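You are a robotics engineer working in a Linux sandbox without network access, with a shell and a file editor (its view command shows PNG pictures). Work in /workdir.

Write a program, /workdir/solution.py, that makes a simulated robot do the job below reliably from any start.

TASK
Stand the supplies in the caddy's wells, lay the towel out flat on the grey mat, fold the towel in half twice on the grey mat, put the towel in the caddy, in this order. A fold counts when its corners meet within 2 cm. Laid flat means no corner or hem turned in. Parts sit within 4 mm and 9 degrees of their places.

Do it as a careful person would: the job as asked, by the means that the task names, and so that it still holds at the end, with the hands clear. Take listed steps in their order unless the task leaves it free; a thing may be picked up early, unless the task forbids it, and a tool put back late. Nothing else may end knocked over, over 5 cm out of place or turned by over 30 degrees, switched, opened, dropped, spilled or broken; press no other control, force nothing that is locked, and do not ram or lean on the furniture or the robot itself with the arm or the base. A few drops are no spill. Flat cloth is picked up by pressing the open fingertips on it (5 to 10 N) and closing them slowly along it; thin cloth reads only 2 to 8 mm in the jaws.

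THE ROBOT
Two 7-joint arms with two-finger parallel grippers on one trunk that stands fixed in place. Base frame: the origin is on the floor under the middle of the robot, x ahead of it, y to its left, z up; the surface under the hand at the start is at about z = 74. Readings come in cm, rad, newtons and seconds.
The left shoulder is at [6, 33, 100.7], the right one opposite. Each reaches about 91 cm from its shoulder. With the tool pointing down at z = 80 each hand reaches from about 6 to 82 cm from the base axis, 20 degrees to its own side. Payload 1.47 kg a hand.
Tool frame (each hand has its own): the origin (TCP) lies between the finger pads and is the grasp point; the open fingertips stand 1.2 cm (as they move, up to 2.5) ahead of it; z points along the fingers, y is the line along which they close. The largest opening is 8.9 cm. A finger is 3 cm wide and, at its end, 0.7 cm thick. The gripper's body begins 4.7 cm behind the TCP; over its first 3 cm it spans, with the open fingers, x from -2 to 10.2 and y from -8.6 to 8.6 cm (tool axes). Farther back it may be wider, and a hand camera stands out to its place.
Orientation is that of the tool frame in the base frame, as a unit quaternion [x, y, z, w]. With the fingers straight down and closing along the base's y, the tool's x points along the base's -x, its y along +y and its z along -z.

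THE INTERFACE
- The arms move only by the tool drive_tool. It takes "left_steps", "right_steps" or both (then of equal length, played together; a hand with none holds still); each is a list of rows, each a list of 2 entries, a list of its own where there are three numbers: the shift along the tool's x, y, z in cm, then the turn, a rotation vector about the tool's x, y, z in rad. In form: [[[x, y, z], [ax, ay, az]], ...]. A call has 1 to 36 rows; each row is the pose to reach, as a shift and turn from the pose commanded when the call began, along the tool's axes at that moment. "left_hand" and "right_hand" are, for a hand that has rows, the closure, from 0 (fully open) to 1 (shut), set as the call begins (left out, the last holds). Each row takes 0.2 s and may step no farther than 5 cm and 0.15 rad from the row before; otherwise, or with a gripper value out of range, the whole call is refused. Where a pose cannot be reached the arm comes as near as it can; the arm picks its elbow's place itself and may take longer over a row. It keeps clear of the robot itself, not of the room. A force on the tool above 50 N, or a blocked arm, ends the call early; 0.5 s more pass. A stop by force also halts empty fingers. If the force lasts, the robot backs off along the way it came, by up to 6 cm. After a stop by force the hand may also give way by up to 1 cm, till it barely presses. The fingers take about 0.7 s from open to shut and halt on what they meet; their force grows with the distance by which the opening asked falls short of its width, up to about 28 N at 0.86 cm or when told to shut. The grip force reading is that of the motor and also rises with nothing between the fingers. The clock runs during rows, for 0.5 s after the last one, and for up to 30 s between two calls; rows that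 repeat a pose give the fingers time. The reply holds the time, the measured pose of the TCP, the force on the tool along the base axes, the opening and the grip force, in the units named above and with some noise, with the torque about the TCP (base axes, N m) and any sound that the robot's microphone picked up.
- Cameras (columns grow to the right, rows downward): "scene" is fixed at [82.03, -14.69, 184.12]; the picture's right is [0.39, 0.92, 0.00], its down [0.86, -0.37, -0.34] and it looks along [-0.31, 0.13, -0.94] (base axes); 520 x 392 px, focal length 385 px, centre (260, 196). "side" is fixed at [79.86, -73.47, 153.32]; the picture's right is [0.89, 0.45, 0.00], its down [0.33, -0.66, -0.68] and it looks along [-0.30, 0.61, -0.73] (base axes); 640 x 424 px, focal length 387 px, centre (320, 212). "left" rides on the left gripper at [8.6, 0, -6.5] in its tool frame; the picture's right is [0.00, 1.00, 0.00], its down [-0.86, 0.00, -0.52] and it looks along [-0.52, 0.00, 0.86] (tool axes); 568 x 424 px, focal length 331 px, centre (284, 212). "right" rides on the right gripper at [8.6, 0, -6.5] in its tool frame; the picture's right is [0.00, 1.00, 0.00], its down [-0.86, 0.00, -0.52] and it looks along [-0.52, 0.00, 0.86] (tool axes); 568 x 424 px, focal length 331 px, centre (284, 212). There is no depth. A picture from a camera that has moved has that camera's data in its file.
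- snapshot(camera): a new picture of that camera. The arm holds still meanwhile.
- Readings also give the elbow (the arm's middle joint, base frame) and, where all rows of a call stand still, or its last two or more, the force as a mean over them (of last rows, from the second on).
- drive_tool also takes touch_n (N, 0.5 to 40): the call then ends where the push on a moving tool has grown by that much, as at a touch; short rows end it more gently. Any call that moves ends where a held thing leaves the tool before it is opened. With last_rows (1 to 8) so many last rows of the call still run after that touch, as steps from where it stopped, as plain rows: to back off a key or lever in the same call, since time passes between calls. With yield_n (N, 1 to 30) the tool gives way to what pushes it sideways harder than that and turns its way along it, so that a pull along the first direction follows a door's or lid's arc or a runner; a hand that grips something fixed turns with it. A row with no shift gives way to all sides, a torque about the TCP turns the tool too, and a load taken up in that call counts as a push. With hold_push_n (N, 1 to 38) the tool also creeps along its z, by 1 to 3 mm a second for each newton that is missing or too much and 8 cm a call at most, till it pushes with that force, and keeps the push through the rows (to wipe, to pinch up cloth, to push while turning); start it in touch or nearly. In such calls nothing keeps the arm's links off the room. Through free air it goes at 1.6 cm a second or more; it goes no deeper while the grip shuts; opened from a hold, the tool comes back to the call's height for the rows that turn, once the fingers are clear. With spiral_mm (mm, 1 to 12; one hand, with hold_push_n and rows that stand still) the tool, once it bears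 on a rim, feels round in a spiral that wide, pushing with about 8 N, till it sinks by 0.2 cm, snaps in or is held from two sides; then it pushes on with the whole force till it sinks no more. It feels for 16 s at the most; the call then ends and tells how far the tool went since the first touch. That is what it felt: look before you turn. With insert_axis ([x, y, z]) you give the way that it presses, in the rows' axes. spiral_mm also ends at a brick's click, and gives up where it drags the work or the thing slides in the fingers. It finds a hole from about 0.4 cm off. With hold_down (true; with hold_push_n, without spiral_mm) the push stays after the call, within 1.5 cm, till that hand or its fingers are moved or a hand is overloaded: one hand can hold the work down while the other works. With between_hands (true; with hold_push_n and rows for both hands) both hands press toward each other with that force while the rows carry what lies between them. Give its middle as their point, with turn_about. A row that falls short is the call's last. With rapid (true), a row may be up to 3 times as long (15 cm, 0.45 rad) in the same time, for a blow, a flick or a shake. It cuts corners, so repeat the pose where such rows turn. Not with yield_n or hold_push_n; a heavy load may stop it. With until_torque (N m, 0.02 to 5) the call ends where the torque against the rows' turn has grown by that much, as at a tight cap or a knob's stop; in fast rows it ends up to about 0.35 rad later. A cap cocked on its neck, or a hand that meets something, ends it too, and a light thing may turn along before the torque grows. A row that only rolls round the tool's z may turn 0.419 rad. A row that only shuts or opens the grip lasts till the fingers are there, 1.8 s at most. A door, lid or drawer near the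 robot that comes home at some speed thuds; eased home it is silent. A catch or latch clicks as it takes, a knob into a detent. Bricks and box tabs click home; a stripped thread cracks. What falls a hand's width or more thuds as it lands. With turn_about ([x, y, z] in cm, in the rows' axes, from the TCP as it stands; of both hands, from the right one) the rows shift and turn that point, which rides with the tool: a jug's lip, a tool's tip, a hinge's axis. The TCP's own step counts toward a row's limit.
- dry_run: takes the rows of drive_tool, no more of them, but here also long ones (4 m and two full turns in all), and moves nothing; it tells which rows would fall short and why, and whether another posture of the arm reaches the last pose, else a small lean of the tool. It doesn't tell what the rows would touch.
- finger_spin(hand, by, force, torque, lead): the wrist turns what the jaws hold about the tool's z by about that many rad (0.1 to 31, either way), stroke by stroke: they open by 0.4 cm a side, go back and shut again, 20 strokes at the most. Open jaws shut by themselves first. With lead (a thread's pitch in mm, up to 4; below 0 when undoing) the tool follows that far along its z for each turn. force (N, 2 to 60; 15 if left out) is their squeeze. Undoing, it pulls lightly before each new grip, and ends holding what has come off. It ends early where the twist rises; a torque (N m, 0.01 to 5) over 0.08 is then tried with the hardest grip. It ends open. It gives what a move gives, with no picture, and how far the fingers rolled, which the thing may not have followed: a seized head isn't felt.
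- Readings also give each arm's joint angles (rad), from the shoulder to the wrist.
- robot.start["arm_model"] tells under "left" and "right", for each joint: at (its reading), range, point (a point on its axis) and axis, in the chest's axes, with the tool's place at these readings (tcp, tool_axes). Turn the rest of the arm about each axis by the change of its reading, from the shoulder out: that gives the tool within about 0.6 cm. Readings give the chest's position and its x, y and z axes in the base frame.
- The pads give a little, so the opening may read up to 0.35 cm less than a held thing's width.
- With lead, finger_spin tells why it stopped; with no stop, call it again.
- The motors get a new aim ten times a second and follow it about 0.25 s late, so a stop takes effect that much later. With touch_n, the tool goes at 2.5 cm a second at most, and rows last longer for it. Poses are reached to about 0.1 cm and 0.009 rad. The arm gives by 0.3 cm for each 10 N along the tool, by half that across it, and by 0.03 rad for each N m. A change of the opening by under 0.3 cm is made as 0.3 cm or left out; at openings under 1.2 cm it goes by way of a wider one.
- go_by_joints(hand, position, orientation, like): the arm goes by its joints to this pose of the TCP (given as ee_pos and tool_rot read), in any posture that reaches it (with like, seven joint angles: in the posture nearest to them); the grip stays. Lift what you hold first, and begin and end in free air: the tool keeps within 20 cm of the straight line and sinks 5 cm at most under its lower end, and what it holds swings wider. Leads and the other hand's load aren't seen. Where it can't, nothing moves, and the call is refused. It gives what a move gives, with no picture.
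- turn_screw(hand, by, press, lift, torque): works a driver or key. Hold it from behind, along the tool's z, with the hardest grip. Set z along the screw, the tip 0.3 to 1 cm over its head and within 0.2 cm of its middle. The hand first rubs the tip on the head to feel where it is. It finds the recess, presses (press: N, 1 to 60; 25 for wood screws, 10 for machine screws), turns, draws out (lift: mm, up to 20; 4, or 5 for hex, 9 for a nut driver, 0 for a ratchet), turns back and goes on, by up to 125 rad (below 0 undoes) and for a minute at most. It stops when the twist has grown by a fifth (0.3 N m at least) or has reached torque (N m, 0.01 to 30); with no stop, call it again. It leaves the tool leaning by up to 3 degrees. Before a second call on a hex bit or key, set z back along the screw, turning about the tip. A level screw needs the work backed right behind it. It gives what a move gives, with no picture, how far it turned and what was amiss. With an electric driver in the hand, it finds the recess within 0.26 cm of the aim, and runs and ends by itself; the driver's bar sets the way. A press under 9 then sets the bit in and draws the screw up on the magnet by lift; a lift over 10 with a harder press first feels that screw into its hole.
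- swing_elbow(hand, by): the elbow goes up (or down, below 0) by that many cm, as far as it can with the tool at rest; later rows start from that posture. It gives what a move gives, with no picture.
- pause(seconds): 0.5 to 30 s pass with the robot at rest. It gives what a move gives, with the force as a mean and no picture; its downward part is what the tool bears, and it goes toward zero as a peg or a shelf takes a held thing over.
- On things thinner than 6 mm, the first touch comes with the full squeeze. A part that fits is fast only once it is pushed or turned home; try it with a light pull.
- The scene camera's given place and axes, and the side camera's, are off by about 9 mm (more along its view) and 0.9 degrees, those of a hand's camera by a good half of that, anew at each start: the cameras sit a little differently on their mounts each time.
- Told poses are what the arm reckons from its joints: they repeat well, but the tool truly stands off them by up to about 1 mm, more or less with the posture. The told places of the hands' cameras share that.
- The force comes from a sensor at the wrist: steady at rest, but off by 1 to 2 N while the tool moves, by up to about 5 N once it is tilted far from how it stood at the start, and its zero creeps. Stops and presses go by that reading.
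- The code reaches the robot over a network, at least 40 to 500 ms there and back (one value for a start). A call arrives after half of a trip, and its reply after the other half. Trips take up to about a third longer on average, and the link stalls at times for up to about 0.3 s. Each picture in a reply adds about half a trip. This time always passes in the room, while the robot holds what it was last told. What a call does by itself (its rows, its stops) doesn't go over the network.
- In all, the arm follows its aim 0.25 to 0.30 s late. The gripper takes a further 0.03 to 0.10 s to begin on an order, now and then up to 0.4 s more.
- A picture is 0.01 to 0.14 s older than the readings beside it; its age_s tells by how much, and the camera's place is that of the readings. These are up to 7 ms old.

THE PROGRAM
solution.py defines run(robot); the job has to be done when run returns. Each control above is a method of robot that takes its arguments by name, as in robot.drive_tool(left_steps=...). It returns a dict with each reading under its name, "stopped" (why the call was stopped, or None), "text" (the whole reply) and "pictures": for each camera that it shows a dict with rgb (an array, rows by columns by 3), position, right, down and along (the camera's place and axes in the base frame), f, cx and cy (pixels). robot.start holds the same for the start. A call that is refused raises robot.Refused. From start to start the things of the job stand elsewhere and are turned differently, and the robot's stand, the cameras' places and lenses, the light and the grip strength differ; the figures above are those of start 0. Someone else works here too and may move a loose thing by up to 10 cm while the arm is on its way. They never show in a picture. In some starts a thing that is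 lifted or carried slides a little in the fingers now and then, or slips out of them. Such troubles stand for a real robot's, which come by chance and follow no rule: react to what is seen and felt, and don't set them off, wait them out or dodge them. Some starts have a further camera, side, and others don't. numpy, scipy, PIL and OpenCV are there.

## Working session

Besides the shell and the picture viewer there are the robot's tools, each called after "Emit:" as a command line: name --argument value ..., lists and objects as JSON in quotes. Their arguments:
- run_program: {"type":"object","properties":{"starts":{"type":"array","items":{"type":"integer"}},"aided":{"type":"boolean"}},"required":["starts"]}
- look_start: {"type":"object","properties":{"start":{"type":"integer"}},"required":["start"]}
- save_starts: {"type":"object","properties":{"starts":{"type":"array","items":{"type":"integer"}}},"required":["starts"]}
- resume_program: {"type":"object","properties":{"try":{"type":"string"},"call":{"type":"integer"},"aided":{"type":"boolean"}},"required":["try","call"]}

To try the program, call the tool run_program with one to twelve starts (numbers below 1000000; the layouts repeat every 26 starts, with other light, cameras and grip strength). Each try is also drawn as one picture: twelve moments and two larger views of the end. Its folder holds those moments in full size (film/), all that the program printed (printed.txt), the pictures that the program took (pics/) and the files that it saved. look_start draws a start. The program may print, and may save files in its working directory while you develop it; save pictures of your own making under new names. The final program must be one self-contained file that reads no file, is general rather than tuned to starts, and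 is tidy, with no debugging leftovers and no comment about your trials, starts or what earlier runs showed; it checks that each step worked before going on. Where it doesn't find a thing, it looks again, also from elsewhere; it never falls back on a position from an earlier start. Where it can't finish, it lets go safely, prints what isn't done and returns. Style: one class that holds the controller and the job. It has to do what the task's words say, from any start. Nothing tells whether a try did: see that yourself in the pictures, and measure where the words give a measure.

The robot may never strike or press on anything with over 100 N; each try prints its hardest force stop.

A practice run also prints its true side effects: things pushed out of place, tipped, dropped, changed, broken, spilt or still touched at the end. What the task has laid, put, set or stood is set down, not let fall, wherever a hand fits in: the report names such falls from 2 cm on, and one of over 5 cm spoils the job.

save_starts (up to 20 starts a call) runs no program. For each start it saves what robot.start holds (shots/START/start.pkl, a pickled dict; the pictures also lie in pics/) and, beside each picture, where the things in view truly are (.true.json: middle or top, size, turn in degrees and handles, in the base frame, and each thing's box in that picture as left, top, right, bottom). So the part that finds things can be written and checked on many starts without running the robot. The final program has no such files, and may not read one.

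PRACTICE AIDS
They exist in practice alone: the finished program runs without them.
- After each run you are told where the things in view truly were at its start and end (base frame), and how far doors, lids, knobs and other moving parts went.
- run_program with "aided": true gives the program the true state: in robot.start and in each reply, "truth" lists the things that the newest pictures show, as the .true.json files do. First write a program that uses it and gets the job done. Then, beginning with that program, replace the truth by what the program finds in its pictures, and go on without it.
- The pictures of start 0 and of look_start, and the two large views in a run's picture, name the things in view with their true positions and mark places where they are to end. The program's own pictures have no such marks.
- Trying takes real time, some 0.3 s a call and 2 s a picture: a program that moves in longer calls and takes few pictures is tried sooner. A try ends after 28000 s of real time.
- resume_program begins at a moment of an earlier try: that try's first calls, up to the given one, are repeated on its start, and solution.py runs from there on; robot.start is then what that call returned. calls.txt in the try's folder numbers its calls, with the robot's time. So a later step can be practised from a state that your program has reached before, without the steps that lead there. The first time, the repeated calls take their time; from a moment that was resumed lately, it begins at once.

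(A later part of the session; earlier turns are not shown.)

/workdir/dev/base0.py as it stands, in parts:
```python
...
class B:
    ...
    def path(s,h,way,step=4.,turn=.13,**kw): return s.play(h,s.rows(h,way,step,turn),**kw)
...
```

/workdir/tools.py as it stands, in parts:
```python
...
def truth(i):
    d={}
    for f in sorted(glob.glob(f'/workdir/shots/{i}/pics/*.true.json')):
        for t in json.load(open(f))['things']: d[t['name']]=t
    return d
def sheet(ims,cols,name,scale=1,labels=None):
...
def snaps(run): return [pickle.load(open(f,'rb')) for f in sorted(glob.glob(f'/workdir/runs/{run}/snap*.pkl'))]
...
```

View /workdir/v/a.png

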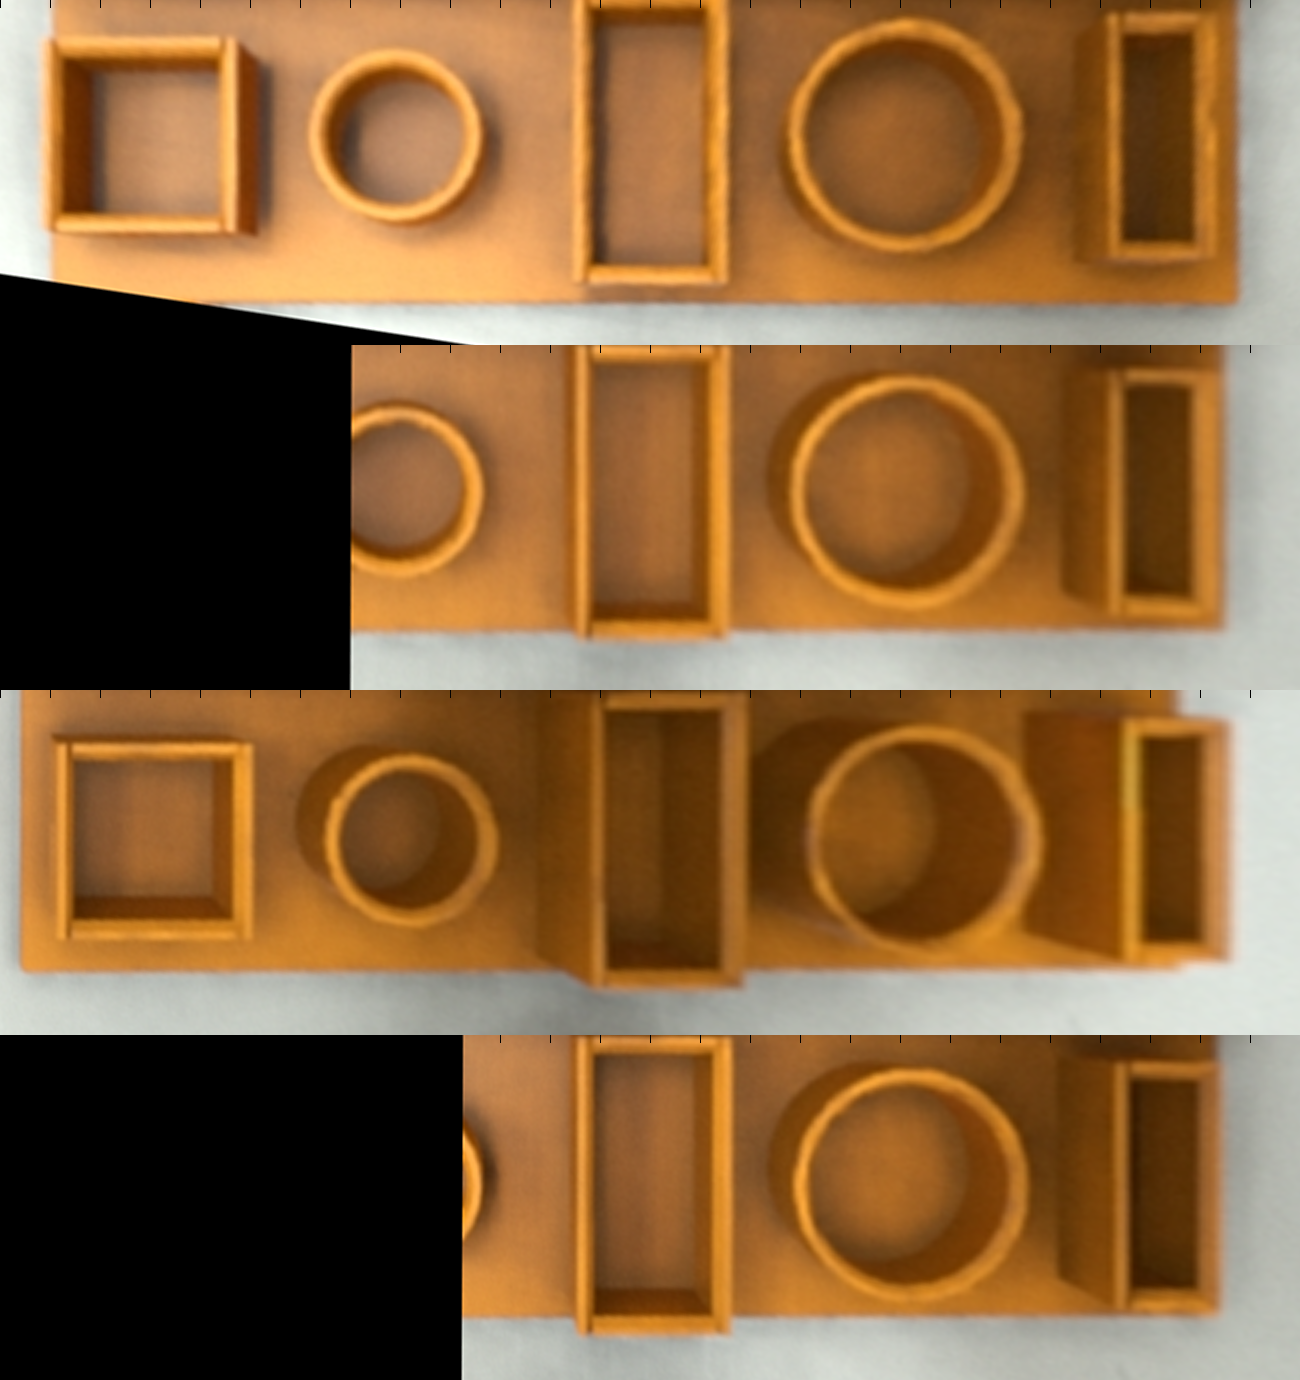

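```bash
cd /workdir; ls; ls dev; ls runs | tail -20; wc -l dev/*.py; cat dev/base5.py
```

```text
dev
pics
runs
shots
show.py
solution.py
start0
tools.py
v
base0.py
base1.py
base2.py
base3.py
base4.py
base5.py
cal.py
011_start20
011_start25
011_start3
011_start4
011_start5
011_start6
011_start7
011_start9
012_start0
012_start1
012_start14
012_start17
012_start20
012_start25
012_start3
012_start4
012_start5
012_start6
012_start7
012_start9
   54 dev/base0.py
  141 dev/base1.py
  194 dev/base2.py
  167 dev/base3.py
  194 dev/base4.py
  236 dev/base5.py
   43 dev/cal.py
 1029 total
import numpy as np, cv2, time, pickle
from scipy.spatial.transform import Rotation as Rot
np.set_printoptions(precision=2,suppress=True,linewidth=200)
TABLE=74.; TIP=2.45; WIDE=8.9
DOWN=np.diag([-1.,1.,-1.])
SH={'left':np.array([6,33,100.7]),'right':np.array([6,-33,100.7])}
def U(a): return np.array([np.cos(a),np.sin(a)])
def ang(v): return np.arctan2(v[1],v[0])
def norm(v): return np.linalg.norm(v,axis=-1)
def unit(v): return v/norm(v)
def wrap(a,per=2*np.pi): return (a+per/2)%per-per/2
def att(yaw,lean=(0,0)):
    return Rot.from_rotvec([lean[1],-lean[0],0]).as_matrix()@Rot.from_euler('z',yaw).as_matrix()@DOWN
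def W(xy,h,yaw,lean=(0,0)): return np.r_[xy[:2],TABLE+h,yaw,lean]
_log=open('log.txt','w',buffering=1)
def log(*a): print(*a,file=_log)
def perp(v): return np.array([-v[1],v[0]])
class B:
    def __init__(s,robot):
        s.r=robot; s.now={}; s.n=0; s.truth={}; s.take(robot.start); s.t0=time.time()
    def take(s,rep):
        s.now.update(rep)
        for t in rep.get('truth',[]) or []: s.truth[t['name']]=t
        return rep
    def tcp(s,h): return np.array(s.now[h+'_ee_pos'],float)
    def rot(s,h): return Rot.from_quat(s.now[h+'_tool_rot']).as_matrix()
    def force(s,h): return np.array(s.now[h+'_ft_force'])
    def psi(s,h,p): return ang(np.array(p[:2])-SH[h][:2])
    def pose(s,h):
        R=s.rot(h); z=R[:,2]; lean=U(ang(z))*np.arccos(np.clip(-z[2],-1,1))
        Y=R.T@att(0,lean); y=np.arctan2(Y[1,0],Y[0,0]); q=s.now[h+'_joint angles'][6]
        near=s.psi(h,s.tcp(h))+np.pi+(q if h=='left' else -q)
        return np.r_[s.tcp(h)+TIP*z,near+wrap(y-near),lean]
    def reach(s,h,w,u=None):
        leans=w[4:]+np.outer(np.linspace(0,1.5,151),U(s.psi(h,w)) if u is None else u); a=np.maximum(norm(leans),1e-6)
        z=np.c_[leans*(np.sin(a)/a)[:,None],-np.cos(a)]
        d=w[:3]-(24.7+TIP)*z-SH[h]; al=(d*z).sum(1)
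        span=np.hypot(al,norm(d-al[:,None]*z)-7.6)+2*a
        k=np.argmin(np.maximum(span,63.))
        return np.r_[w[:4],leans[k]]
    def yaw(s,h,p,y,per=np.pi):
        c=s.psi(h,p)+np.pi
        return c+wrap(y-c,per)
    def move(s,ways,step=4.5,turn=.135,opening=None,**kw):
        H=list(ways); a=np.array([s.pose(h) for h in H]); poses=[]
        for goal in zip(*ways.values()):
            b=np.array(goal); n=int(norm(b-a).max()/2)+4
            line=np.array([a]+[[s.reach(h,w) for h,w in zip(H,a+(b-a)*k/n)] for k in range(1,n+1)])
            d=np.diff(line,axis=0); cost=np.maximum(norm(d[...,:3])/step,(norm(d[...,3:])+.4*np.abs(d[...,3])*norm(line[1:,:,4:]).clip(0,1))/turn).max(1)
            c=np.r_[0,np.cumsum(cost+1e-6)]; t=np.linspace(0,c[-1],int(np.ceil(c[-1]))+1)[1:]
            poses+=list(np.stack([np.interp(t,c,col) for col in line.reshape(n+1,-1).T],1).reshape(len(t),-1,6)); a=line[-1]
        while poses:
            part,poses=poses[:36],poses[36:]; k={}
            for i,h in enumerate(H):
                p0,R0=s.tcp(h),s.rot(h); Rs=[att(q[i,3],q[i,4:]) for q in part]
                k[h+'_steps']=[[(R0.T@(q[i,:3]-TIP*R[:,2]-p0)).tolist(),Rot.from_matrix(R0.T@R).as_rotvec().tolist()] for q,R in zip(part,Rs)]
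                if opening is not None: k[h+'_hand']=1-opening/WIDE
            rep=s.take(s.r.drive_tool(**k,**kw))
            e=np.array([s.pose(h) for h in H])-part[-1]
            for i,h in enumerate(H): log(f'move {h} n={len(part)} t={rep["t"]:.1f}',s.pose(h),'err',e[i,:4],'F',s.force(h),'open',rep[h+'_opening'],np.array(rep[h+'_joint angles']),rep['stopped'] or '')
            if rep['stopped'] or (norm(e[:,:3]).max()>1.5 and not kw): log('SHORT',rep['text'][:300].replace('\n',' | ')); return False
        return True
    def go(s,h,*way,**kw): return s.move({h:way},**kw)
    def hold(s,H,n,opening=None,**kw):
        H=[H] if isinstance(H,str) else H; a={}
        for h in H:
            a[h+'_steps']=[[[0,0,0],[0,0,0]]]*n
            if opening is not None: a[h+'_hand']=1-opening/WIDE
        rep=s.take(s.r.drive_tool(**a,**kw))
        for h in H: log(f'hold {h} o={opening} t={rep["t"]:.1f}',s.pose(h)[:3],'F',s.force(h),'open',rep[h+'_opening'],rep['stopped'] or '')
        return rep
    def up(s,h,H,**kw):
        p=s.pose(h); p[2]=max(p[2],TABLE+H); return s.go(h,p,**kw)
    def park(s,h,joints=False):
        sg=1 if h=='left' else -1; p=np.array([32,sg*42,110.]); psi=s.psi(h,p)
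        if joints:
            s.take(s.r.go_by_joints(hand=h,position=p.tolist(),orientation=Rot.from_matrix(att(psi+np.pi)).as_quat().tolist(),like=[-sg*psi,-.5,0,2.2,0,1.3,0]))
            log('park',h,s.pose(h),np.array(s.now[h+'_joint angles']))
        else:
            q=s.pose(h); q[2]=max(q[2],TABLE+16); s.go(h,q,W(p,33,psi+np.pi))
    def snap(s,c,tag=''):
        if c not in s.r.start['pictures']: return
        rep=s.take(s.r.snapshot(camera=c)); p=rep['pictures'][c]
        pickle.dump(dict(pic=p,truth=s.truth,tag=tag,read={k:v for k,v in s.now.items() if k not in('pictures','truth')}),open(f'snap{s.n:03d}_{c}.pkl','wb'))
        log('SNAP',s.n,c,tag,f'wall={time.time()-s.t0:.0f}',{k:v for k,v in s.truth.get('towel',{}).items() if k in('own_corners','lies_open','top_z')}); s.n+=1
        return p
    def corners(s): return np.array(s.truth['towel']['own_corners'])
    def look(s,h,c,tag='',H=42):
        psi=s.psi(h,c); yaw=psi+np.pi
        for a in np.arange(.45,1.4,.05):
            R=att(yaw,U(psi)*a); ray=R@np.array([-.43,0,.91])
            w=np.r_[np.r_[c,TABLE]+ray/ray[2]*H-R@[8.6,0,-6.5-TIP],yaw,U(psi)*a]
            if np.allclose(s.reach(h,w),w): break
        q=s.pose(h); q[2]=max(q[2],TABLE+10)
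        s.go(h,q,w,opening=WIDE)
        return s.snap(h,tag)
    def outline(s,pic):
        im=cv2.GaussianBlur(pic['rgb'].astype(np.float32),(0,0),1); S=im.sum(2)+20
        m=(((im[...,2]-im[...,0])/S>.13)&(im[...,2]>1.2*im[...,1])).astype(np.uint8)
        m=cv2.morphologyEx(m,cv2.MORPH_CLOSE,np.ones((5,5),np.uint8))
        c=max(cv2.findContours(m,cv2.RETR_EXTERNAL,cv2.CHAIN_APPROX_NONE)[0],key=cv2.contourArea)[:,0].astype(float)
        r=pic['along']+np.outer((c[:,0]-pic['cx'])/pic['f'],pic['right'])+np.outer((c[:,1]-pic['cy'])/pic['f'],pic['down'])
        return (pic['position']+r*((74.4-pic['position'][2])/r[:,2])[:,None])[:,:2]
    def pinch(s,h,c,d,inset=1.,o=4.,tilt=.1,push=7):
        g=c+d*inset; yaw=s.yaw(h,g,ang(d)+np.pi/2); u=perp(d)*np.sign(perp(d)@U(s.psi(h,g)))
        w=s.reach(h,W(g,2,yaw,d*tilt),u)
        if norm(w[4:])>.8: w=s.reach(h,W(g,2,yaw,d*tilt))
        R=att(yaw,w[4:]); low=1.5*abs(R[2,0])+(o/2+.7)*abs(R[2,1]); g=g+u*min(1.5,4*abs(R[2,0]))*.7
        at=lambda z: np.r_[np.r_[g,TABLE+low+.3]+R[:,2]/R[2,2]*z,w[3:]]
        q=s.pose(h); q[2]=max(q[2],TABLE+8)
        if norm(q[:2]-g)<4: q=at(3)
        s.go(h,q,*([at(8)] if q[2]>TABLE+7 else []),at(2.5),at(1.),at(.5),opening=o)
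        s.hold(h,5,hold_push_n=push)
        s.hold(h,2,opening=0,hold_push_n=push)
        s.go(h,at(2.)+np.r_[d*.5,0,0,0,0],step=2); got=s.now[h+'_opening']
        C=s.corners(); k=np.argmin(norm(C-s.pose(h)[:3])); r=C[k]-s.pose(h)[:3]
        log('PINCH',h,'k',k,'open',got,'rel',np.array([r[:2]@d,r[:2]@perp(d),r[2]]),'lean',norm(w[4:]).round(2))
        return got>.14
    def seize(s,h,c,d,first={}):
        for kw in (first,dict(inset=1.6,o=5),dict(inset=2.2,tilt=0)):
            if s.pinch(h,c,d,**kw): return True
        return False
    def corner(s,h,c,b):
        if norm(s.reach(h,W(c,2,0))[4:])<.05: return s.seize(h,c,b)
        u=U(s.psi(h,c)); d,e=sorted([U(ang(b)+np.pi/4),U(ang(b)-np.pi/4)],key=lambda v:abs(v@u))
        return s.seize(h,c+e*1.6,d)
    def release(s,H,o=3.):
        H=[H] if isinstance(H,str) else H
        s.hold(H,2,opening=o)
        s.move({h:[s.pose(h)+np.r_[-att(0,s.pose(h)[4:])[:,2]*3,0,0,0],s.pose(h)+[0,0,10,0,0,0]] for h in H},step=3)
    def snapc(s,c,r=1.2):
        C=s.corners()[:,:2]; k=np.argmin(norm(C-c)); log('SEEN',c,'k',k,'off',C[k]-c)
        return C[k] if norm(C[k]-c)<r else c
    def taut(s,at,w0,w1):
        for w in np.arange(w0,w1+.1,1.2):
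            s.move({h:[p,p] for h,p in at(w).items()},step=2)
            u=unit(s.pose('right')[:3]-s.pose('left')[:3]); T=(s.force('left')-s.force('right'))@u/2
            log('TAUT',w.round(1),T.round(2))
            if w==w0: T0=min(T,.8)
            if T-T0>1.2: break
        return w
    def gap(s): return norm(s.pose('left')[:2]-s.pose('right')[:2])
    def setup(s):
        s.m=m=np.array(s.truth['grey mat']['top'][:2]); s.cad=np.array(s.truth['caddy']['top'][:2])
        s.M,s.O,s.sg=('right','left',1) if s.m[1]<0 else ('left','right',-1)
        dy=abs(m[1]+s.sg*19-SH[s.O][1]); s.xf=np.clip(6+np.sqrt(80**2-dy**2),m[0]+6.5,m[0]+15); s.ye=m[1]+s.sg*(19.5 if s.xf>m[0]+7 else 21.3)-.5
    def spread(s,pts):
        m,M,O,sg=s.m,s.M,s.O,s.sg
        N=m+[-18,15*sg]; d=U(-sg*np.pi/4); n=U(sg*np.pi/4); mid=pts.mean(0)
        c=s.snapc(pts[np.argmax(norm(pts-mid)+.5*(pts-mid)@unit(m-mid))],3)
        if not s.corner(M,c,unit(mid-c)): return
        y=s.pose(M)[3]; y2=s.yaw(M,m,ang(d)+np.pi/2); aim=N.copy()
        s.go(M,W(c,10,y),W(m+[8,-2],32,y),W(m+[-6,0],54,y2),step=3.5)
        for _ in range(3):
            s.go(M,W(aim-d*6,54,y2),W(aim-d*6,50,y2),W(aim+d*22,24,y2),W(N+d*48,4,y2),step=3.5)
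            pts=s.outline(s.look(O,N+d*4,'tube',28)); F=s.pose(M)[:2]
            c=s.snapc(pts[np.argmax(norm(pts-F))]); log('LENGTH',norm(c-F),c-N,norm(c-SH[O][:2]))
            if norm(c-SH[O][:2])<81: break
            aim+=np.clip(N-c,-8,8); s.park(O); s.go(M,W(N+d*25,28,y2),W(N+d*5,54,y2),step=3.5)
        if not s.corner(O,c,unit(F-c)): s.release(M); s.park(O); return
        yo,ym=s.pose(O)[3],s.pose(M)[3]; mid=N+d*24; w=s.gap()
        at=lambda w,off=22,h=30:{O:W(mid+n*off-d*24,h,yo),M:W(mid+n*off+d*(w-24),h,ym)}
        s.move({h:[p,q] for (h,p),q in zip(at(w-2,0,14).items(),at(w-2).values())},step=3.5)
        w=s.taut(at,w-1,50)-1
        legs=[at(w,22,25),at(w,12,13),at(w,-1,3),at(w,-3,1.5)]
        s.move({h:[l[h] for l in legs] for h in (O,M)},step=3)
        s.release(M)
        pts=s.outline(s.look(M,mid+n*8,'triangle'))
        A=s.pose(O)[:2]; far=pts[(pts-A)@n>10]
        c=s.snapc(far[np.argmax((far-A)@unit(n+.6*d))]); log('EDGE',norm(c-A))
        if not s.corner(M,c,unit(unit(A-c)+unit(A+d*49-c))): s.release(O); s.park(O); return
        s.lay(False)
    def lay(s,toward,iron=0):
        m,M,O,sg,xf,ye=s.m,s.M,s.O,s.sg,s.xf,s.ye
        yo,ym=s.pose(O)[3],s.pose(M)[3]; w=s.gap(); xn=xf-30
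        if toward: yo,ym=[y+wrap(np.pi/2-y,np.pi) for y in (yo,ym)]
        at=lambda w,x=xn+(18 if toward else 6),h=36:{O:W([x,ye],h,yo),M:W([x,ye-sg*w],h,ym)}
        s.move({O:[W(s.pose(O),12,s.pose(O)[3]),at(w-3)[O]],M:[W(s.pose(M),12,s.pose(M)[3]),at(w-3)[M]]},step=3.5)
        w=s.taut(at,w-2,40.5)-.7; log('HELD',w)
        if toward: legs=[at(w,xf+1,33),at(w,xf+1,28),at(w,xf-12,15),at(w,xn+6,3),at(w,xn+2.7,1.2)]
        else:
            if w<32: at0=at; at=lambda w,x,h: at0(w,x,h*1.3)
            legs=[at(w,xn-1,33),at(w,xn-1,28),at(w,xn+12,15),at(w,xf-5,4)]
        s.move({h:[l[h] for l in legs] for h in (O,M)},step=3)
        if iron:
            s.hold((O,M),2,opening=3.5); ways={}
            for h in (O,M):
                p=s.pose(h); p[2]=TABLE+iron+1.5*np.sin(norm(p[4:])); ways[h]=[p,p-[5,0,0,0,0,0],p+[-5,0,10,0,0,0]]
            s.move(ways,step=2)
        else: s.release((O,M))
        s.park(O)
    def quad(s,pts):
        q=[s.snapc(pts[np.argmax(pts@[a,b*s.sg])]) for a in (-1,1) for b in (1,-1)]
        return np.array(q[:2]),np.array(q[2:])
    def take_edge(s,near,far,first={}):
        e=unit(near[1]-near[0]); d=perp(e)*np.sign(perp(e)[0])
        return all([s.seize(h,near[i]+e*1.6*(1-2*i),d,first) for i,h in enumerate((s.O,s.M))])
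    def survey(s,tag): return s.outline(s.look(s.M,np.array([s.xf-15,s.m[1]]),tag,45))
    def arc(s,a,b,hgt,y,end):
        return [W(a+(b-a)*t,z,y) for t,z in ((.1,.55*hgt),(.3,.95*hgt),(.5,hgt),(.7,.9*hgt),(.9,.55*hgt),(1,end))]
    def fold1(s,pts,hgt,inset,o,short):
        near,far=s.quad(pts); H=(s.O,s.M)
        s.take_edge(near,far,dict(inset=inset,o=o))
        A=[s.pose(h) for h in H]; e=unit(far[1]-far[0]); d=perp(e)*np.sign(perp(e)[0])
        ways=lambda: {h:s.arc(A[i][:2],far[i]+e*1.6*(1-2*i)-d*short,hgt,A[i][3],2+1.2*norm(s.reach(h,W(far[i],2,0))[4:])) for i,h in enumerate(H)}
        s.move({h:w[:4] for h,w in ways().items()},step=2.5)
        for i,h in enumerate(H):
            s.snap(h,'mid'); C=s.corners()[:,:2]; c=C[np.argmin(norm(C-far[i]))]; log('MOVED',c-far[i]); far[i]=c
        s.move({h:w[4:] for h,w in ways().items()},step=2.5); E=np.array([s.pose(h)[:2] for h in H])
        s.release(H); s.park(s.O)
        pts=s.outline(s.look(s.M,np.array([s.xf-8,s.m[1]]),'fold1',42))
        C=s.corners(); out=[]
        for i in (0,1):
            k=s.top[i]; j=s.low[i]; out.append(np.r_[C[k]-C[j],(C[k,:2]-E[i])@d,(C[j,:2]-far[i])@d])
        log('FOLD1',*out); print('f1',(hgt,inset,o,short),*[x.round(1) for x in out]); return pts
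    def fold2(s,pts,hgt,inset,o,short):
        h=s.M; (cx,cy),(a,b),th=cv2.minAreaRect(pts.astype(np.float32)); u=U(np.radians(th)+(0 if a>b else np.pi/2)); u*=np.sign(u[1]*s.sg); L=max(a,b); c=np.array([cx,cy])
        log('STRIP',c,a,b); C0=s.corners()
        s.pinch(h,c-u*L/2,u,inset,o); A=s.pose(h); got=s.now[h+'_opening']; E=c+u*(L/2-short)
        w=s.arc(A[:2],E,hgt,A[3],2.5); s.go(h,*w[:4],step=2.5); s.snap(h,'mid2')
        mv=(s.corners()-C0)[[s.top[0],s.low[0]],:2].mean(0); log('MOVED',mv); E=E+mv
        s.go(h,*s.arc(A[:2],E,hgt,A[3],2.5)[4:],step=2.5)
        s.release(h); pts=s.outline(s.look(h,c+u*10,'fold2',35)); C=s.corners()
        print('f2',(hgt,inset,o,short),got,(C[s.top[1]]-C[s.top[0]]).round(1),(C[s.low[1]]-C[s.low[0]]).round(1)); return pts,u
    def stow(s,pts,u,inset,o,push):
        h=s.M; a=pts@u; b=pts@perp(u); c=u*a.max()+perp(u)*(b.max()+b.min())/2
        s.pinch(h,c,-u,inset,o,push=push); A=s.pose(h); got=s.now[h+'_opening']
        # the body lies towards -u now and towards +x in the caddy
        y=A[3]+wrap(0-ang(-u)); cad=s.cad
        if abs(y-s.psi(h,cad)-np.pi)>2.5: y=A[3]+wrap(np.pi-ang(-u)); f=-1
        else: f=1
        X=np.array([f,0.])
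        s.go(h,W(A[:2]-u*8,12,A[3]),W(A[:2]-u*14,26,A[3]),W(cad+X*11,26,y),step=3); s.snap('side','hang')
        s.go(h,W(cad+X*11,19,y),W(cad+X*2,10,y),W(cad-X*(10-inset-o/2),3.5,y),step=2.5); s.snap('side','in')
        s.release(h); s.look(h,cad,'stowed',32); C=s.corners()
        print('stow',(inset,o,push),got,f,(C-np.r_[cad,74]).round(1).ravel())
```

```bash
cd /workdir; cat dev/cal.py; cat tools.py; cat show.py; tail -60 solution.py
```

```text
import sys; sys.path.insert(0,'/workdir')
from tools import *
from scipy.spatial.transform import Rotation as Rot
from scipy.optimize import least_squares
np.set_printoptions(precision=3,suppress=True,linewidth=200)
def box(x,y,z): return np.array([[a,b,c] for a in x for b in y for c in z],float)
PARTS=[box((-12.5,12.5),(-13.75,6.85),(0,3)),box((-12.5,12.5),(6.85,13.75),(0,.4))]
def fix(p,d):
    A=np.array([p['right'],p['down'],p['along']]).T; B=A@Rot.from_rotvec(d[3:6]).as_matrix()
    return {**p,'position':p['position']+A@d[:3],'right':B[:,0],'down':B[:,1],'along':B[:,2]}
def sdist(uv,pts):
    h=uv[cv2.convexHull(uv.astype(np.float32),returnPoints=False)[:,0]]; e=np.roll(h,-1,0)-h
    n=np.c_[e[:,1],-e[:,0]]/np.linalg.norm(e,axis=1)[:,None]
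    return (pts@n.T-(h*n).sum(1)).max(1)
def omask(p):
    im=cv2.GaussianBlur(p['rgb'].astype(np.float32),(0,0),.8); R,G,B=im.transpose(2,0,1)
    return (((R-B)/(R+B+30)>.25)&(G>.33*R)&(G<.8*R)).astype(np.uint8)
def pts_of(p):
    m=cv2.morphologyEx(omask(p),cv2.MORPH_CLOSE,np.ones((3,3)))
    c=max(cv2.findContours(m,cv2.RETR_EXTERNAL,cv2.CHAIN_APPROX_NONE)[0],key=cv2.contourArea)[:,0].astype(float)
    return c[(c>1).all(1)&(c<np.array(m.shape[::-1])-2).all(1)]
def place(V,q): return V@Rot.from_euler('z',q[2]).as_matrix().T+[q[0],q[1],74]
def calib(pics,q0,fixq=False):
    PT=[pts_of(p) for p in pics]
    def res(x,s=1):
        q=q0 if fixq else x[7:]
        r=[np.min([sdist(proj(fix(p,x),place(V,q)),c) for V in PARTS],0)-x[6] for p,c in zip(pics,PT)]
        return np.concatenate(r+[x[:3]/.5*2,x[3:6]/.008*2])
    x=np.r_[np.zeros(7),q0]
    for s in (6,2,.7): o=least_squares(res,x,loss='cauchy',f_scale=s,x_scale=[1,1,1,.03,.03,.03,1,1,1,.05]); x=o.x
    return x,np.median(np.abs(o.fun))
if __name__=='__main__':
    S=snaps('004_start0'); pics=[S[i]['pic'] for i in (0,1,2,3,6)]
    for f in (False,True): x,e=calib(pics,np.array([39.5,13.8,0]),f); print(x,e)
    ims=[]
    for i,z in ((3,74.4),(3,75.6),(0,75.6),(1,75.6),(2,75.6)):
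        p=fix(S[i]['pic'],x); X,Y=np.meshgrid(np.arange(-13,13,.02),np.arange(6,14.5,.02))
        uv=proj(p,np.stack([X+39.5,Y+13.8,np.full_like(X,z)],-1)).astype(np.float32)
        im=cv2.remap(p['rgb'],uv[...,0],uv[...,1],cv2.INTER_CUBIC)[80:]
        for k in range(0,1300,50): im[:8,k]=0
        ims.append(im)
    sheet(ims[1:],1,'v/a.png')
    pickle.dump(x,open('/tmp/x004.pkl','wb'))
import pickle, json, glob, numpy as np, cv2
def load(i): return pickle.load(open(f'/workdir/shots/{i}/start.pkl','rb'))
def truth(i):
    d={}
    for f in sorted(glob.glob(f'/workdir/shots/{i}/pics/*.true.json')):
        for t in json.load(open(f))['things']: d[t['name']]=t
    return d
def sheet(ims,cols,name,scale=1,labels=None):
    h=max(i.shape[0] for i in ims); w=max(i.shape[1] for i in ims)
    rows=(len(ims)+cols-1)//cols
    out=np.zeros((rows*h,cols*w,3),np.uint8)
    for k,i in enumerate(ims):
        if i.ndim==2: i=np.dstack([i]*3)
        i=np.ascontiguousarray(i.astype(np.uint8))
        if labels is not None: cv2.putText(i,str(labels[k]),(4,18),0,0.6,(255,255,0),2)
        out[k//cols*h:k//cols*h+i.shape[0],k%cols*w:k%cols*w+i.shape[1]]=i
    if scale!=1: out=cv2.resize(out,None,fx=scale,fy=scale,interpolation=cv2.INTER_AREA if scale<1 else cv2.INTER_CUBIC)
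    cv2.imwrite(name,out[...,::-1])
def proj(pic,X):
    d=np.asarray(X,float)-pic['position']; z=d@pic['along']
    return np.stack([pic['cx']+pic['f']*(d@pic['right'])/z,pic['cy']+pic['f']*(d@pic['down'])/z],-1)
def snaps(run): return [pickle.load(open(f,'rb')) for f in sorted(glob.glob(f'/workdir/runs/{run}/snap*.pkl'))]
def marked(p):
    im=p['pic']['rgb'].copy()
    t=p['truth'].get('towel') if p.get('truth') else None
    if t:
        for k,u in enumerate(proj(p['pic'],t['own_corners'])):
            u=tuple(int(np.clip(x,-999,999)) for x in u); cv2.circle(im,u,4,(255,0,0),1); cv2.putText(im,str(k),(u[0]+5,u[1]-5),0,.6,(255,255,0),2)
    cv2.putText(im,str(p.get('tag','')),(5,im.shape[0]-8),0,.7,(255,255,0),2)
    return im
import sys
from tools import *
run,starts,tags=sys.argv[1],sys.argv[2].split(','),sys.argv[3].split(',')
scale=float(sys.argv[4]) if len(sys.argv)>4 else .6
cols=int(sys.argv[5]) if len(sys.argv)>5 else len(tags)
ims=[];lab=[]
for s in starts:
    S=snaps(f'{run}_start{s}')
    for t in tags:
        P=[p for p in S if p['tag']==t.split('#')[0]]
        k=int(t.split('#')[1]) if '#' in t else -1
        try: im=marked(P[k])
        except IndexError: im=np.zeros((424,568,3),np.uint8)
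        if im.shape[1]==640: im=im[:,20:588]
        ims.append(im); lab.append(s)
sheet(ims,cols,'v/a.png',scale,lab)
        e=unit(near[1]-near[0]); d=perp(e)*np.sign(perp(e)[0])
        return all([s.seize(h,near[i]+e*1.6*(1-2*i),d,first) for i,h in enumerate((s.O,s.M))])
    def survey(s,tag): return s.outline(s.look(s.M,np.array([s.xf-15,s.m[1]]),tag,45))
    def arc(s,a,b,hgt,y,end):
        return [W(a+(b-a)*t,z,y) for t,z in ((.1,.55*hgt),(.3,.95*hgt),(.5,hgt),(.7,.9*hgt),(.9,.55*hgt),(1,end))]
    def fold1(s,pts,hgt,inset,o,short):
        near,far=s.quad(pts); H=(s.O,s.M)
        s.take_edge(near,far,dict(inset=inset,o=o))
        A=[s.pose(h) for h in H]; e=unit(far[1]-far[0]); d=perp(e)*np.sign(perp(e)[0])
        ways=lambda: {h:s.arc(A[i][:2],far[i]+e*1.6*(1-2*i)-d*short,hgt,A[i][3],2+1.2*norm(s.reach(h,W(far[i],2,0))[4:])) for i,h in enumerate(H)}
        s.move({h:w[:4] for h,w in ways().items()},step=2.5)
        for i,h in enumerate(H):
            s.snap(h,'mid'); C=s.corners()[:,:2]; c=C[np.argmin(norm(C-far[i]))]; log('MOVED',c-far[i]); far[i]=c
        s.move({h:w[4:] for h,w in ways().items()},step=2.5); E=np.array([s.pose(h)[:2] for h in H])
        s.release(H); s.park(s.O)
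        pts=s.outline(s.look(s.M,np.array([s.xf-8,s.m[1]]),'fold1',42))
        C=s.corners(); out=[]
        for i in (0,1):
            k=s.top[i]; j=s.low[i]; out.append(np.r_[C[k]-C[j],(C[k,:2]-E[i])@d,(C[j,:2]-far[i])@d])
        log('FOLD1',*out); print('f1',(hgt,inset,o,short),*[x.round(1) for x in out]); return pts
    def fold2(s,pts,hgt,inset,o,short):
        h=s.M; (cx,cy),(a,b),th=cv2.minAreaRect(pts.astype(np.float32)); u=U(np.radians(th)+(0 if a>b else np.pi/2)); u*=np.sign(u[1]*s.sg); L=max(a,b); c=np.array([cx,cy])
        log('STRIP',c,a,b); C0=s.corners()
        s.pinch(h,c-u*L/2,u,inset,o); A=s.pose(h); got=s.now[h+'_opening']; E=c+u*(L/2-short)
        w=s.arc(A[:2],E,hgt,A[3],2.5); s.go(h,*w[:4],step=2.5); s.snap(h,'mid2')
        mv=(s.corners()-C0)[[s.top[0],s.low[0]],:2].mean(0); log('MOVED',mv); E=E+mv
        s.go(h,*s.arc(A[:2],E,hgt,A[3],2.5)[4:],step=2.5)
        s.release(h); pts=s.outline(s.look(h,c+u*10,'fold2',35)); C=s.corners()
        print('f2',(hgt,inset,o,short),got,(C[s.top[1]]-C[s.top[0]]).round(1),(C[s.low[1]]-C[s.low[0]]).round(1)); return pts,u
    def stow(s,pts,u,inset,o,push):
        h=s.M; a=pts@u; b=pts@perp(u); c=u*a.max()+perp(u)*(b.max()+b.min())/2
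        s.pinch(h,c,-u,inset,o,push=push); A=s.pose(h); got=s.now[h+'_opening']
        # the body lies towards -u now and towards +x in the caddy
        y=A[3]+wrap(0-ang(-u)); cad=s.cad
        if abs(y-s.psi(h,cad)-np.pi)>2.5: y=A[3]+wrap(np.pi-ang(-u)); f=-1
        else: f=1
        X=np.array([f,0.])
        s.go(h,W(A[:2]-u*8,12,A[3]),W(A[:2]-u*14,26,A[3]),W(cad+X*11,26,y),step=3); s.snap('side','hang')
        s.go(h,W(cad+X*11,19,y),W(cad+X*2,10,y),W(cad-X*(10-inset-o/2),3.5,y),step=2.5); s.snap('side','in')
        s.release(h); s.look(h,cad,'stowed',32); C=s.corners()
        print('stow',(inset,o,push),got,f,(C-np.r_[cad,74]).round(1).ravel())
def run(robot):
    b=B(robot); b.setup(); v=int(robot.start['left_ee_pos'][0]*100)%4
    for h in ('left','right'): b.park(h,True)
    pts=b.outline(b.look(b.M,np.array(b.truth['towel']['centre'][:2]),'heap',35)); hist=[]
    for it in range(5):
        near,far=b.quad(pts); C=b.corners(); k=[np.argmin(norm(C[:,:2]-c)) for c in near]
        good=it>0 and abs(norm(near[0]-near[1])-39.5)<2.5 and max(norm(C[k,:2]-near))<1.5
        if good:
            if b.take_edge(near,far): b.lay(True,[0,.6,.9,.6][v])
            else: b.release((b.O,b.M)); b.park(b.O)
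        else: b.spread(pts)
        pts=b.survey('laid2' if good else 'laid'); t=b.truth['towel']['lies_open']; hist.append(('L' if good else 'D')+str(t))
        if good and t>.93: break
    else: print(hist); return
    C=b.corners(); print(v,hist,(C-np.r_[b.m,74]).round(1).ravel())
    near,far=b.quad(pts); b.top=[np.argmin(norm(C[:,:2]-c)) for c in near]; b.low=[np.argmin(norm(C[:,:2]-c)) for c in far]
    pts=b.fold1(pts,*[(7,1,4,3),(7,.8,3,2.3),(8.5,1,4,3),(6,1,4,3)][v])
    pts,u=b.fold2(pts,*[(10,1.6,4.5,3.5),(10,2,5.5,4.5),(12,2,5,4),(8,1.6,5,4)][v])
    b.stow(pts,u,*[(2,6,7),(2.5,6.5,10),(2,5.5,7),(3,7.5,10)][v])
```

View /workdir/start0/pics/000_scene.png

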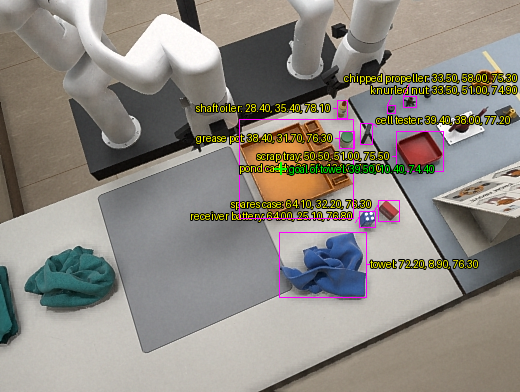

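```bash
cd /workdir; python3 -c "
from tools import *
t=truth(0)
for k,v in t.items(): print(k,v)
"; cat shots/0/pics/000_scene.true.json | head -c 600; ls runs | awk -F_ '{print $1}' | uniq -c; python3 -c "
from tools import *
for i,p in enumerate(snaps('004_start0')): print(i,p['tag'],p['pic']['position'].round(1),p['pic']['along'].round(2))
"
```

```text
receiver battery {'name': 'receiver battery', 'centre': [64.0, 25.1, 76.8], 'size': [3.0, 3.0, 5.6], 'yaw': 75.0, 'tilt': 0, 'foot_top_z': [74.0, 79.6], 'box': [410, 143, 426, 165]}
shaft oiler {'name': 'shaft oiler', 'centre': [28.4, 35.4, 78.1], 'size': [2.6, 2.6, 8.2], 'yaw': 17.0, 'tilt': 0, 'foot_top_z': [74.0, 82.2], 'box': [326, 95, 333, 118]}
spares case {'name': 'spares case', 'centre': [64.1, 32.2, 76.3], 'size': [5.0, 2.2, 4.6], 'yaw': 20.0, 'tilt': 0, 'foot_top_z': [74.0, 78.6], 'box': [416, 135, 434, 151]}
grease pot {'name': 'grease pot', 'centre': [38.4, 31.7, 76.3], 'size': [3.9, 3.9, 4.7], 'yaw': -125.0, 'tilt': 0, 'foot_top_z': [74.0, 78.7], 'box': [345, 114, 357, 132]}
cell tester {'name': 'cell tester', 'centre': [39.4, 38.0, 77.2], 'size': [4.0, 1.3, 6.4], 'yaw': 135.0, 'tilt': 0, 'foot_top_z': [74.0, 80.4], 'box': [357, 102, 365, 123]}
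towel {'name': 'towel', 'centre': [72.2, 8.9, 76.3], 'corners': [[67.0, -4.0, 74.5], [74.4, -1.6, 77.0], [82.9, 14.6, 74.8], [65.8, 19.7, 75.4]], 'top_z': 82.3, 'own_corners': [[72.8, 16.6, 74.3], [65.0, 8.6, 74.4], [67.0, -4.0, 74.5], [77.6, 17.6, 76.1]], 'lies_open': 0.23, 'box': [394, 169, 470, 226]}
grey mat {'name': 'grey mat', 'top': [49.0, -24.2, 74.0], 'size': [44.0, 49.0], 'yaw': 90.0}
caddy {'name': 'caddy', 'top': [39.5, 10.4, 74.4], 'size': [20.0, 24.4], 'yaw': 90.0}
pond caddy {'name': 'pond caddy', 'centre': [39.5, 13.8, 75.5], 'size': [27.5, 25.0, 3.0], 'yaw': -90.0, 'tilt': 0, 'foot_top_z': [74.0, 77.0], 'box': [274, 124, 383, 199]}
knurled nut {'name': 'knurled nut', 'centre': [33.5, 51.0, 74.9], 'size': [2.2, 2.2, 1.9], 'yaw': -90.0, 'tilt': 0, 'foot_top_z': [74.0, 75.9], 'box': [356, 93, 363, 100]}
scrap tray {'name': 'scrap tray', 'centre': [50.5, 51.0, 75.5], 'size': [11.0, 10.0, 3.0], 'yaw': -90.0, 'tilt': 0, 'foot_top_z': [74.0, 77.0], 'box': [385, 93, 420, 120]}
chipped propeller {'name': 'chipped propeller', 'centre': [33.5, 58.0, 75.3], 'size': [3.7, 3.7, 2.6], 'yaw': -90.0, 'tilt': 0, 'foot_top_z': [74.0, 76.6], 'box': [363, 83, 372, 92]}
{"time_s": 0.0, "things": [{"name": "receiver battery", "centre": [64.0, 25.1, 76.8], "size": [3.0, 3.0, 5.6], "yaw": 75.0, "tilt": 0, "foot_top_z": [74.0, 79.6], "box": [359, 211, 375, 227]}, {"name": "shaft oiler", "centre": [28.4, 35.4, 78.1], "size": [2.6, 2.6, 8.2], "yaw": 17.0, "tilt": 0, "foot_top_z": [74.0, 82.2], "box": [337, 100, 347, 118]}, {"name": "spares case", "centre": [64.1, 32.2, 76.3], "size": [5.0, 2.2, 4.6], "yaw": 20.0, "tilt": 0, "foot_top_z": [74.0, 78.6], "box": [378, 200, 399, 221]}, {"name": "grease pot", "centre": [38.4, 31.7, 76.3], "size": [3.9, 3.9, 4.7], "yaw":       1 003
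      1 004
      4 005
      8 006
      1 007
      1 008
      8 009
      6 010
     12 011
     12 012Traceback (most recent call last):
  File "<string>", line 3, in <module>
    for i,p in enumerate(snaps('004_start0')): print(i,p['tag'],p['pic']['position'].round(1),p['pic']['along'].round(2))
                                                       ~^^^^^^^
KeyError: 'tag'
```

```bash
cd /workdir; python3 -c "
from tools import *
S=snaps('004_start0')
for i,p in enumerate(S): print(i,p['pic']['position'].round(1),p['pic']['along'].round(2),p['pic']['f'])
sheet([p['pic']['rgb'] for p in S[:9]],3,'v/a.png',.9,list(range(9)))
"; python3 - <<'E'
import sys; sys.path.insert(0,'/workdir')
from tools import *
for i in range(26):
    t=truth(i); m=np.array(t['grey mat']['top'][:2]); c=t['pond caddy']
    print(i,m,c['yaw'],t['grey mat']['yaw'],*[(n.split()[1][:3],*(np.array(t[n]['centre'][:2])-c['centre'][:2]).round(0).astype(int).tolist()) for n in ('receiver battery','shaft oiler','spares case','grease pot','cell tester') if n in t], (np.array(t['towel']['centre'][:2])-c['centre'][:2]).round(0))
E
```

```text
0 [ 33.4  20.4 101.5] [ 0.52  0.   -0.86] 330.6
1 [25.3 20.4 94.5] [ 0.52  0.   -0.86] 330.6
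2 [35.4 20.5 94.5] [ 0.52  0.   -0.86] 330.6
3 [ 38.3  28.8 101. ] [ 0.08 -0.51 -0.86] 330.6
4 [ 38.3  28.9 101.1] [ 0.07 -0.51 -0.86] 330.6
5 [ 38.2  28.8 101.2] [ 0.07 -0.51 -0.86] 330.6
6 [ 36.4  29.9 101.6] [ 0.51  0.   -0.86] 330.6
7 [59.3 28.  96.6] [ 0.52  0.   -0.86] 330.6
8 [ 63.5  14.3 102.3] [ 0.52 -0.   -0.85] 330.6
9 [ 58.4  -2.3 101.4] [ 0.52  0.   -0.86] 330.6
10 [58.4 -2.4 88.4] [ 0.52  0.   -0.86] 330.6
11 [58.5 -2.4 82.9] [ 0.52  0.01 -0.85] 330.6
12 [58.4 -2.3 83.1] [ 0.53  0.01 -0.85] 330.6
13 [58.5 -4.  91. ] [ 0.52  0.   -0.85] 330.6
14 [ 79.9 -73.5 153.3] [-0.3   0.61 -0.73] 387.3
15 [ 79.9 -73.5 153.3] [-0.3   0.61 -0.73] 387.3
16 [ 79.9 -73.5 153.3] [-0.3   0.61 -0.73] 387.3
17 [ 82.  -14.7 184.1] [-0.31  0.13 -0.94] 384.7
18 [ 79.9 -73.5 153.3] [-0.3   0.61 -0.73] 387.3
19 [ 79.9 -73.5 153.3] [-0.3   0.61 -0.73] 387.3
20 [ 82.  -14.7 184.1] [-0.31  0.13 -0.94] 384.7
0 [ 49.  -24.2] -90.0 90.0 ('bat', 24, 11) ('oil', -11, 22) ('cas', 25, 18) ('pot', -1, 18) ('tes', 0, 24) [33. -5.]
1 [ 54.  -19.2] -90.0 90.0 ('bat', 16, 13) ('oil', -9, 20) ('cas', 17, 20) ('pot', 31, 12) ('tes', 26, 18) [28. -4.]
2 [ 54.  -19.2] -90.0 90.0 ('bat', 32, 20) ('oil', 23, 16) ('cas', 3, 19) ('pot', -11, 21) ('tes', 13, 24) [29. -2.]
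3 [ 49.  -24.2] -90.0 90.0 ('bat', 28, 12) ('oil', -11, 19) ('cas', 21, 13) ('pot', -5, 20) ('tes', 16, 18) [34. -3.]
4 [ 49.  -44.2] -90.0 90.0 ('bat', 12, 22) ('oil', -5, 22) ('cas', 21, 12) ('pot', 6, 20) ('tes', 28, 18) [26. -7.]
5 [ 49.  -14.2] -90.0 90.0 ('bat', 26, 14) ('oil', 16, 13) ('cas', 36, 12) ('pot', -1, 19) ('tes', 19, 23) [ 27. -10.]Traceback (most recent call last):
  File "<stdin>", line 4, in <module>
KeyError: 'pond caddy'
```

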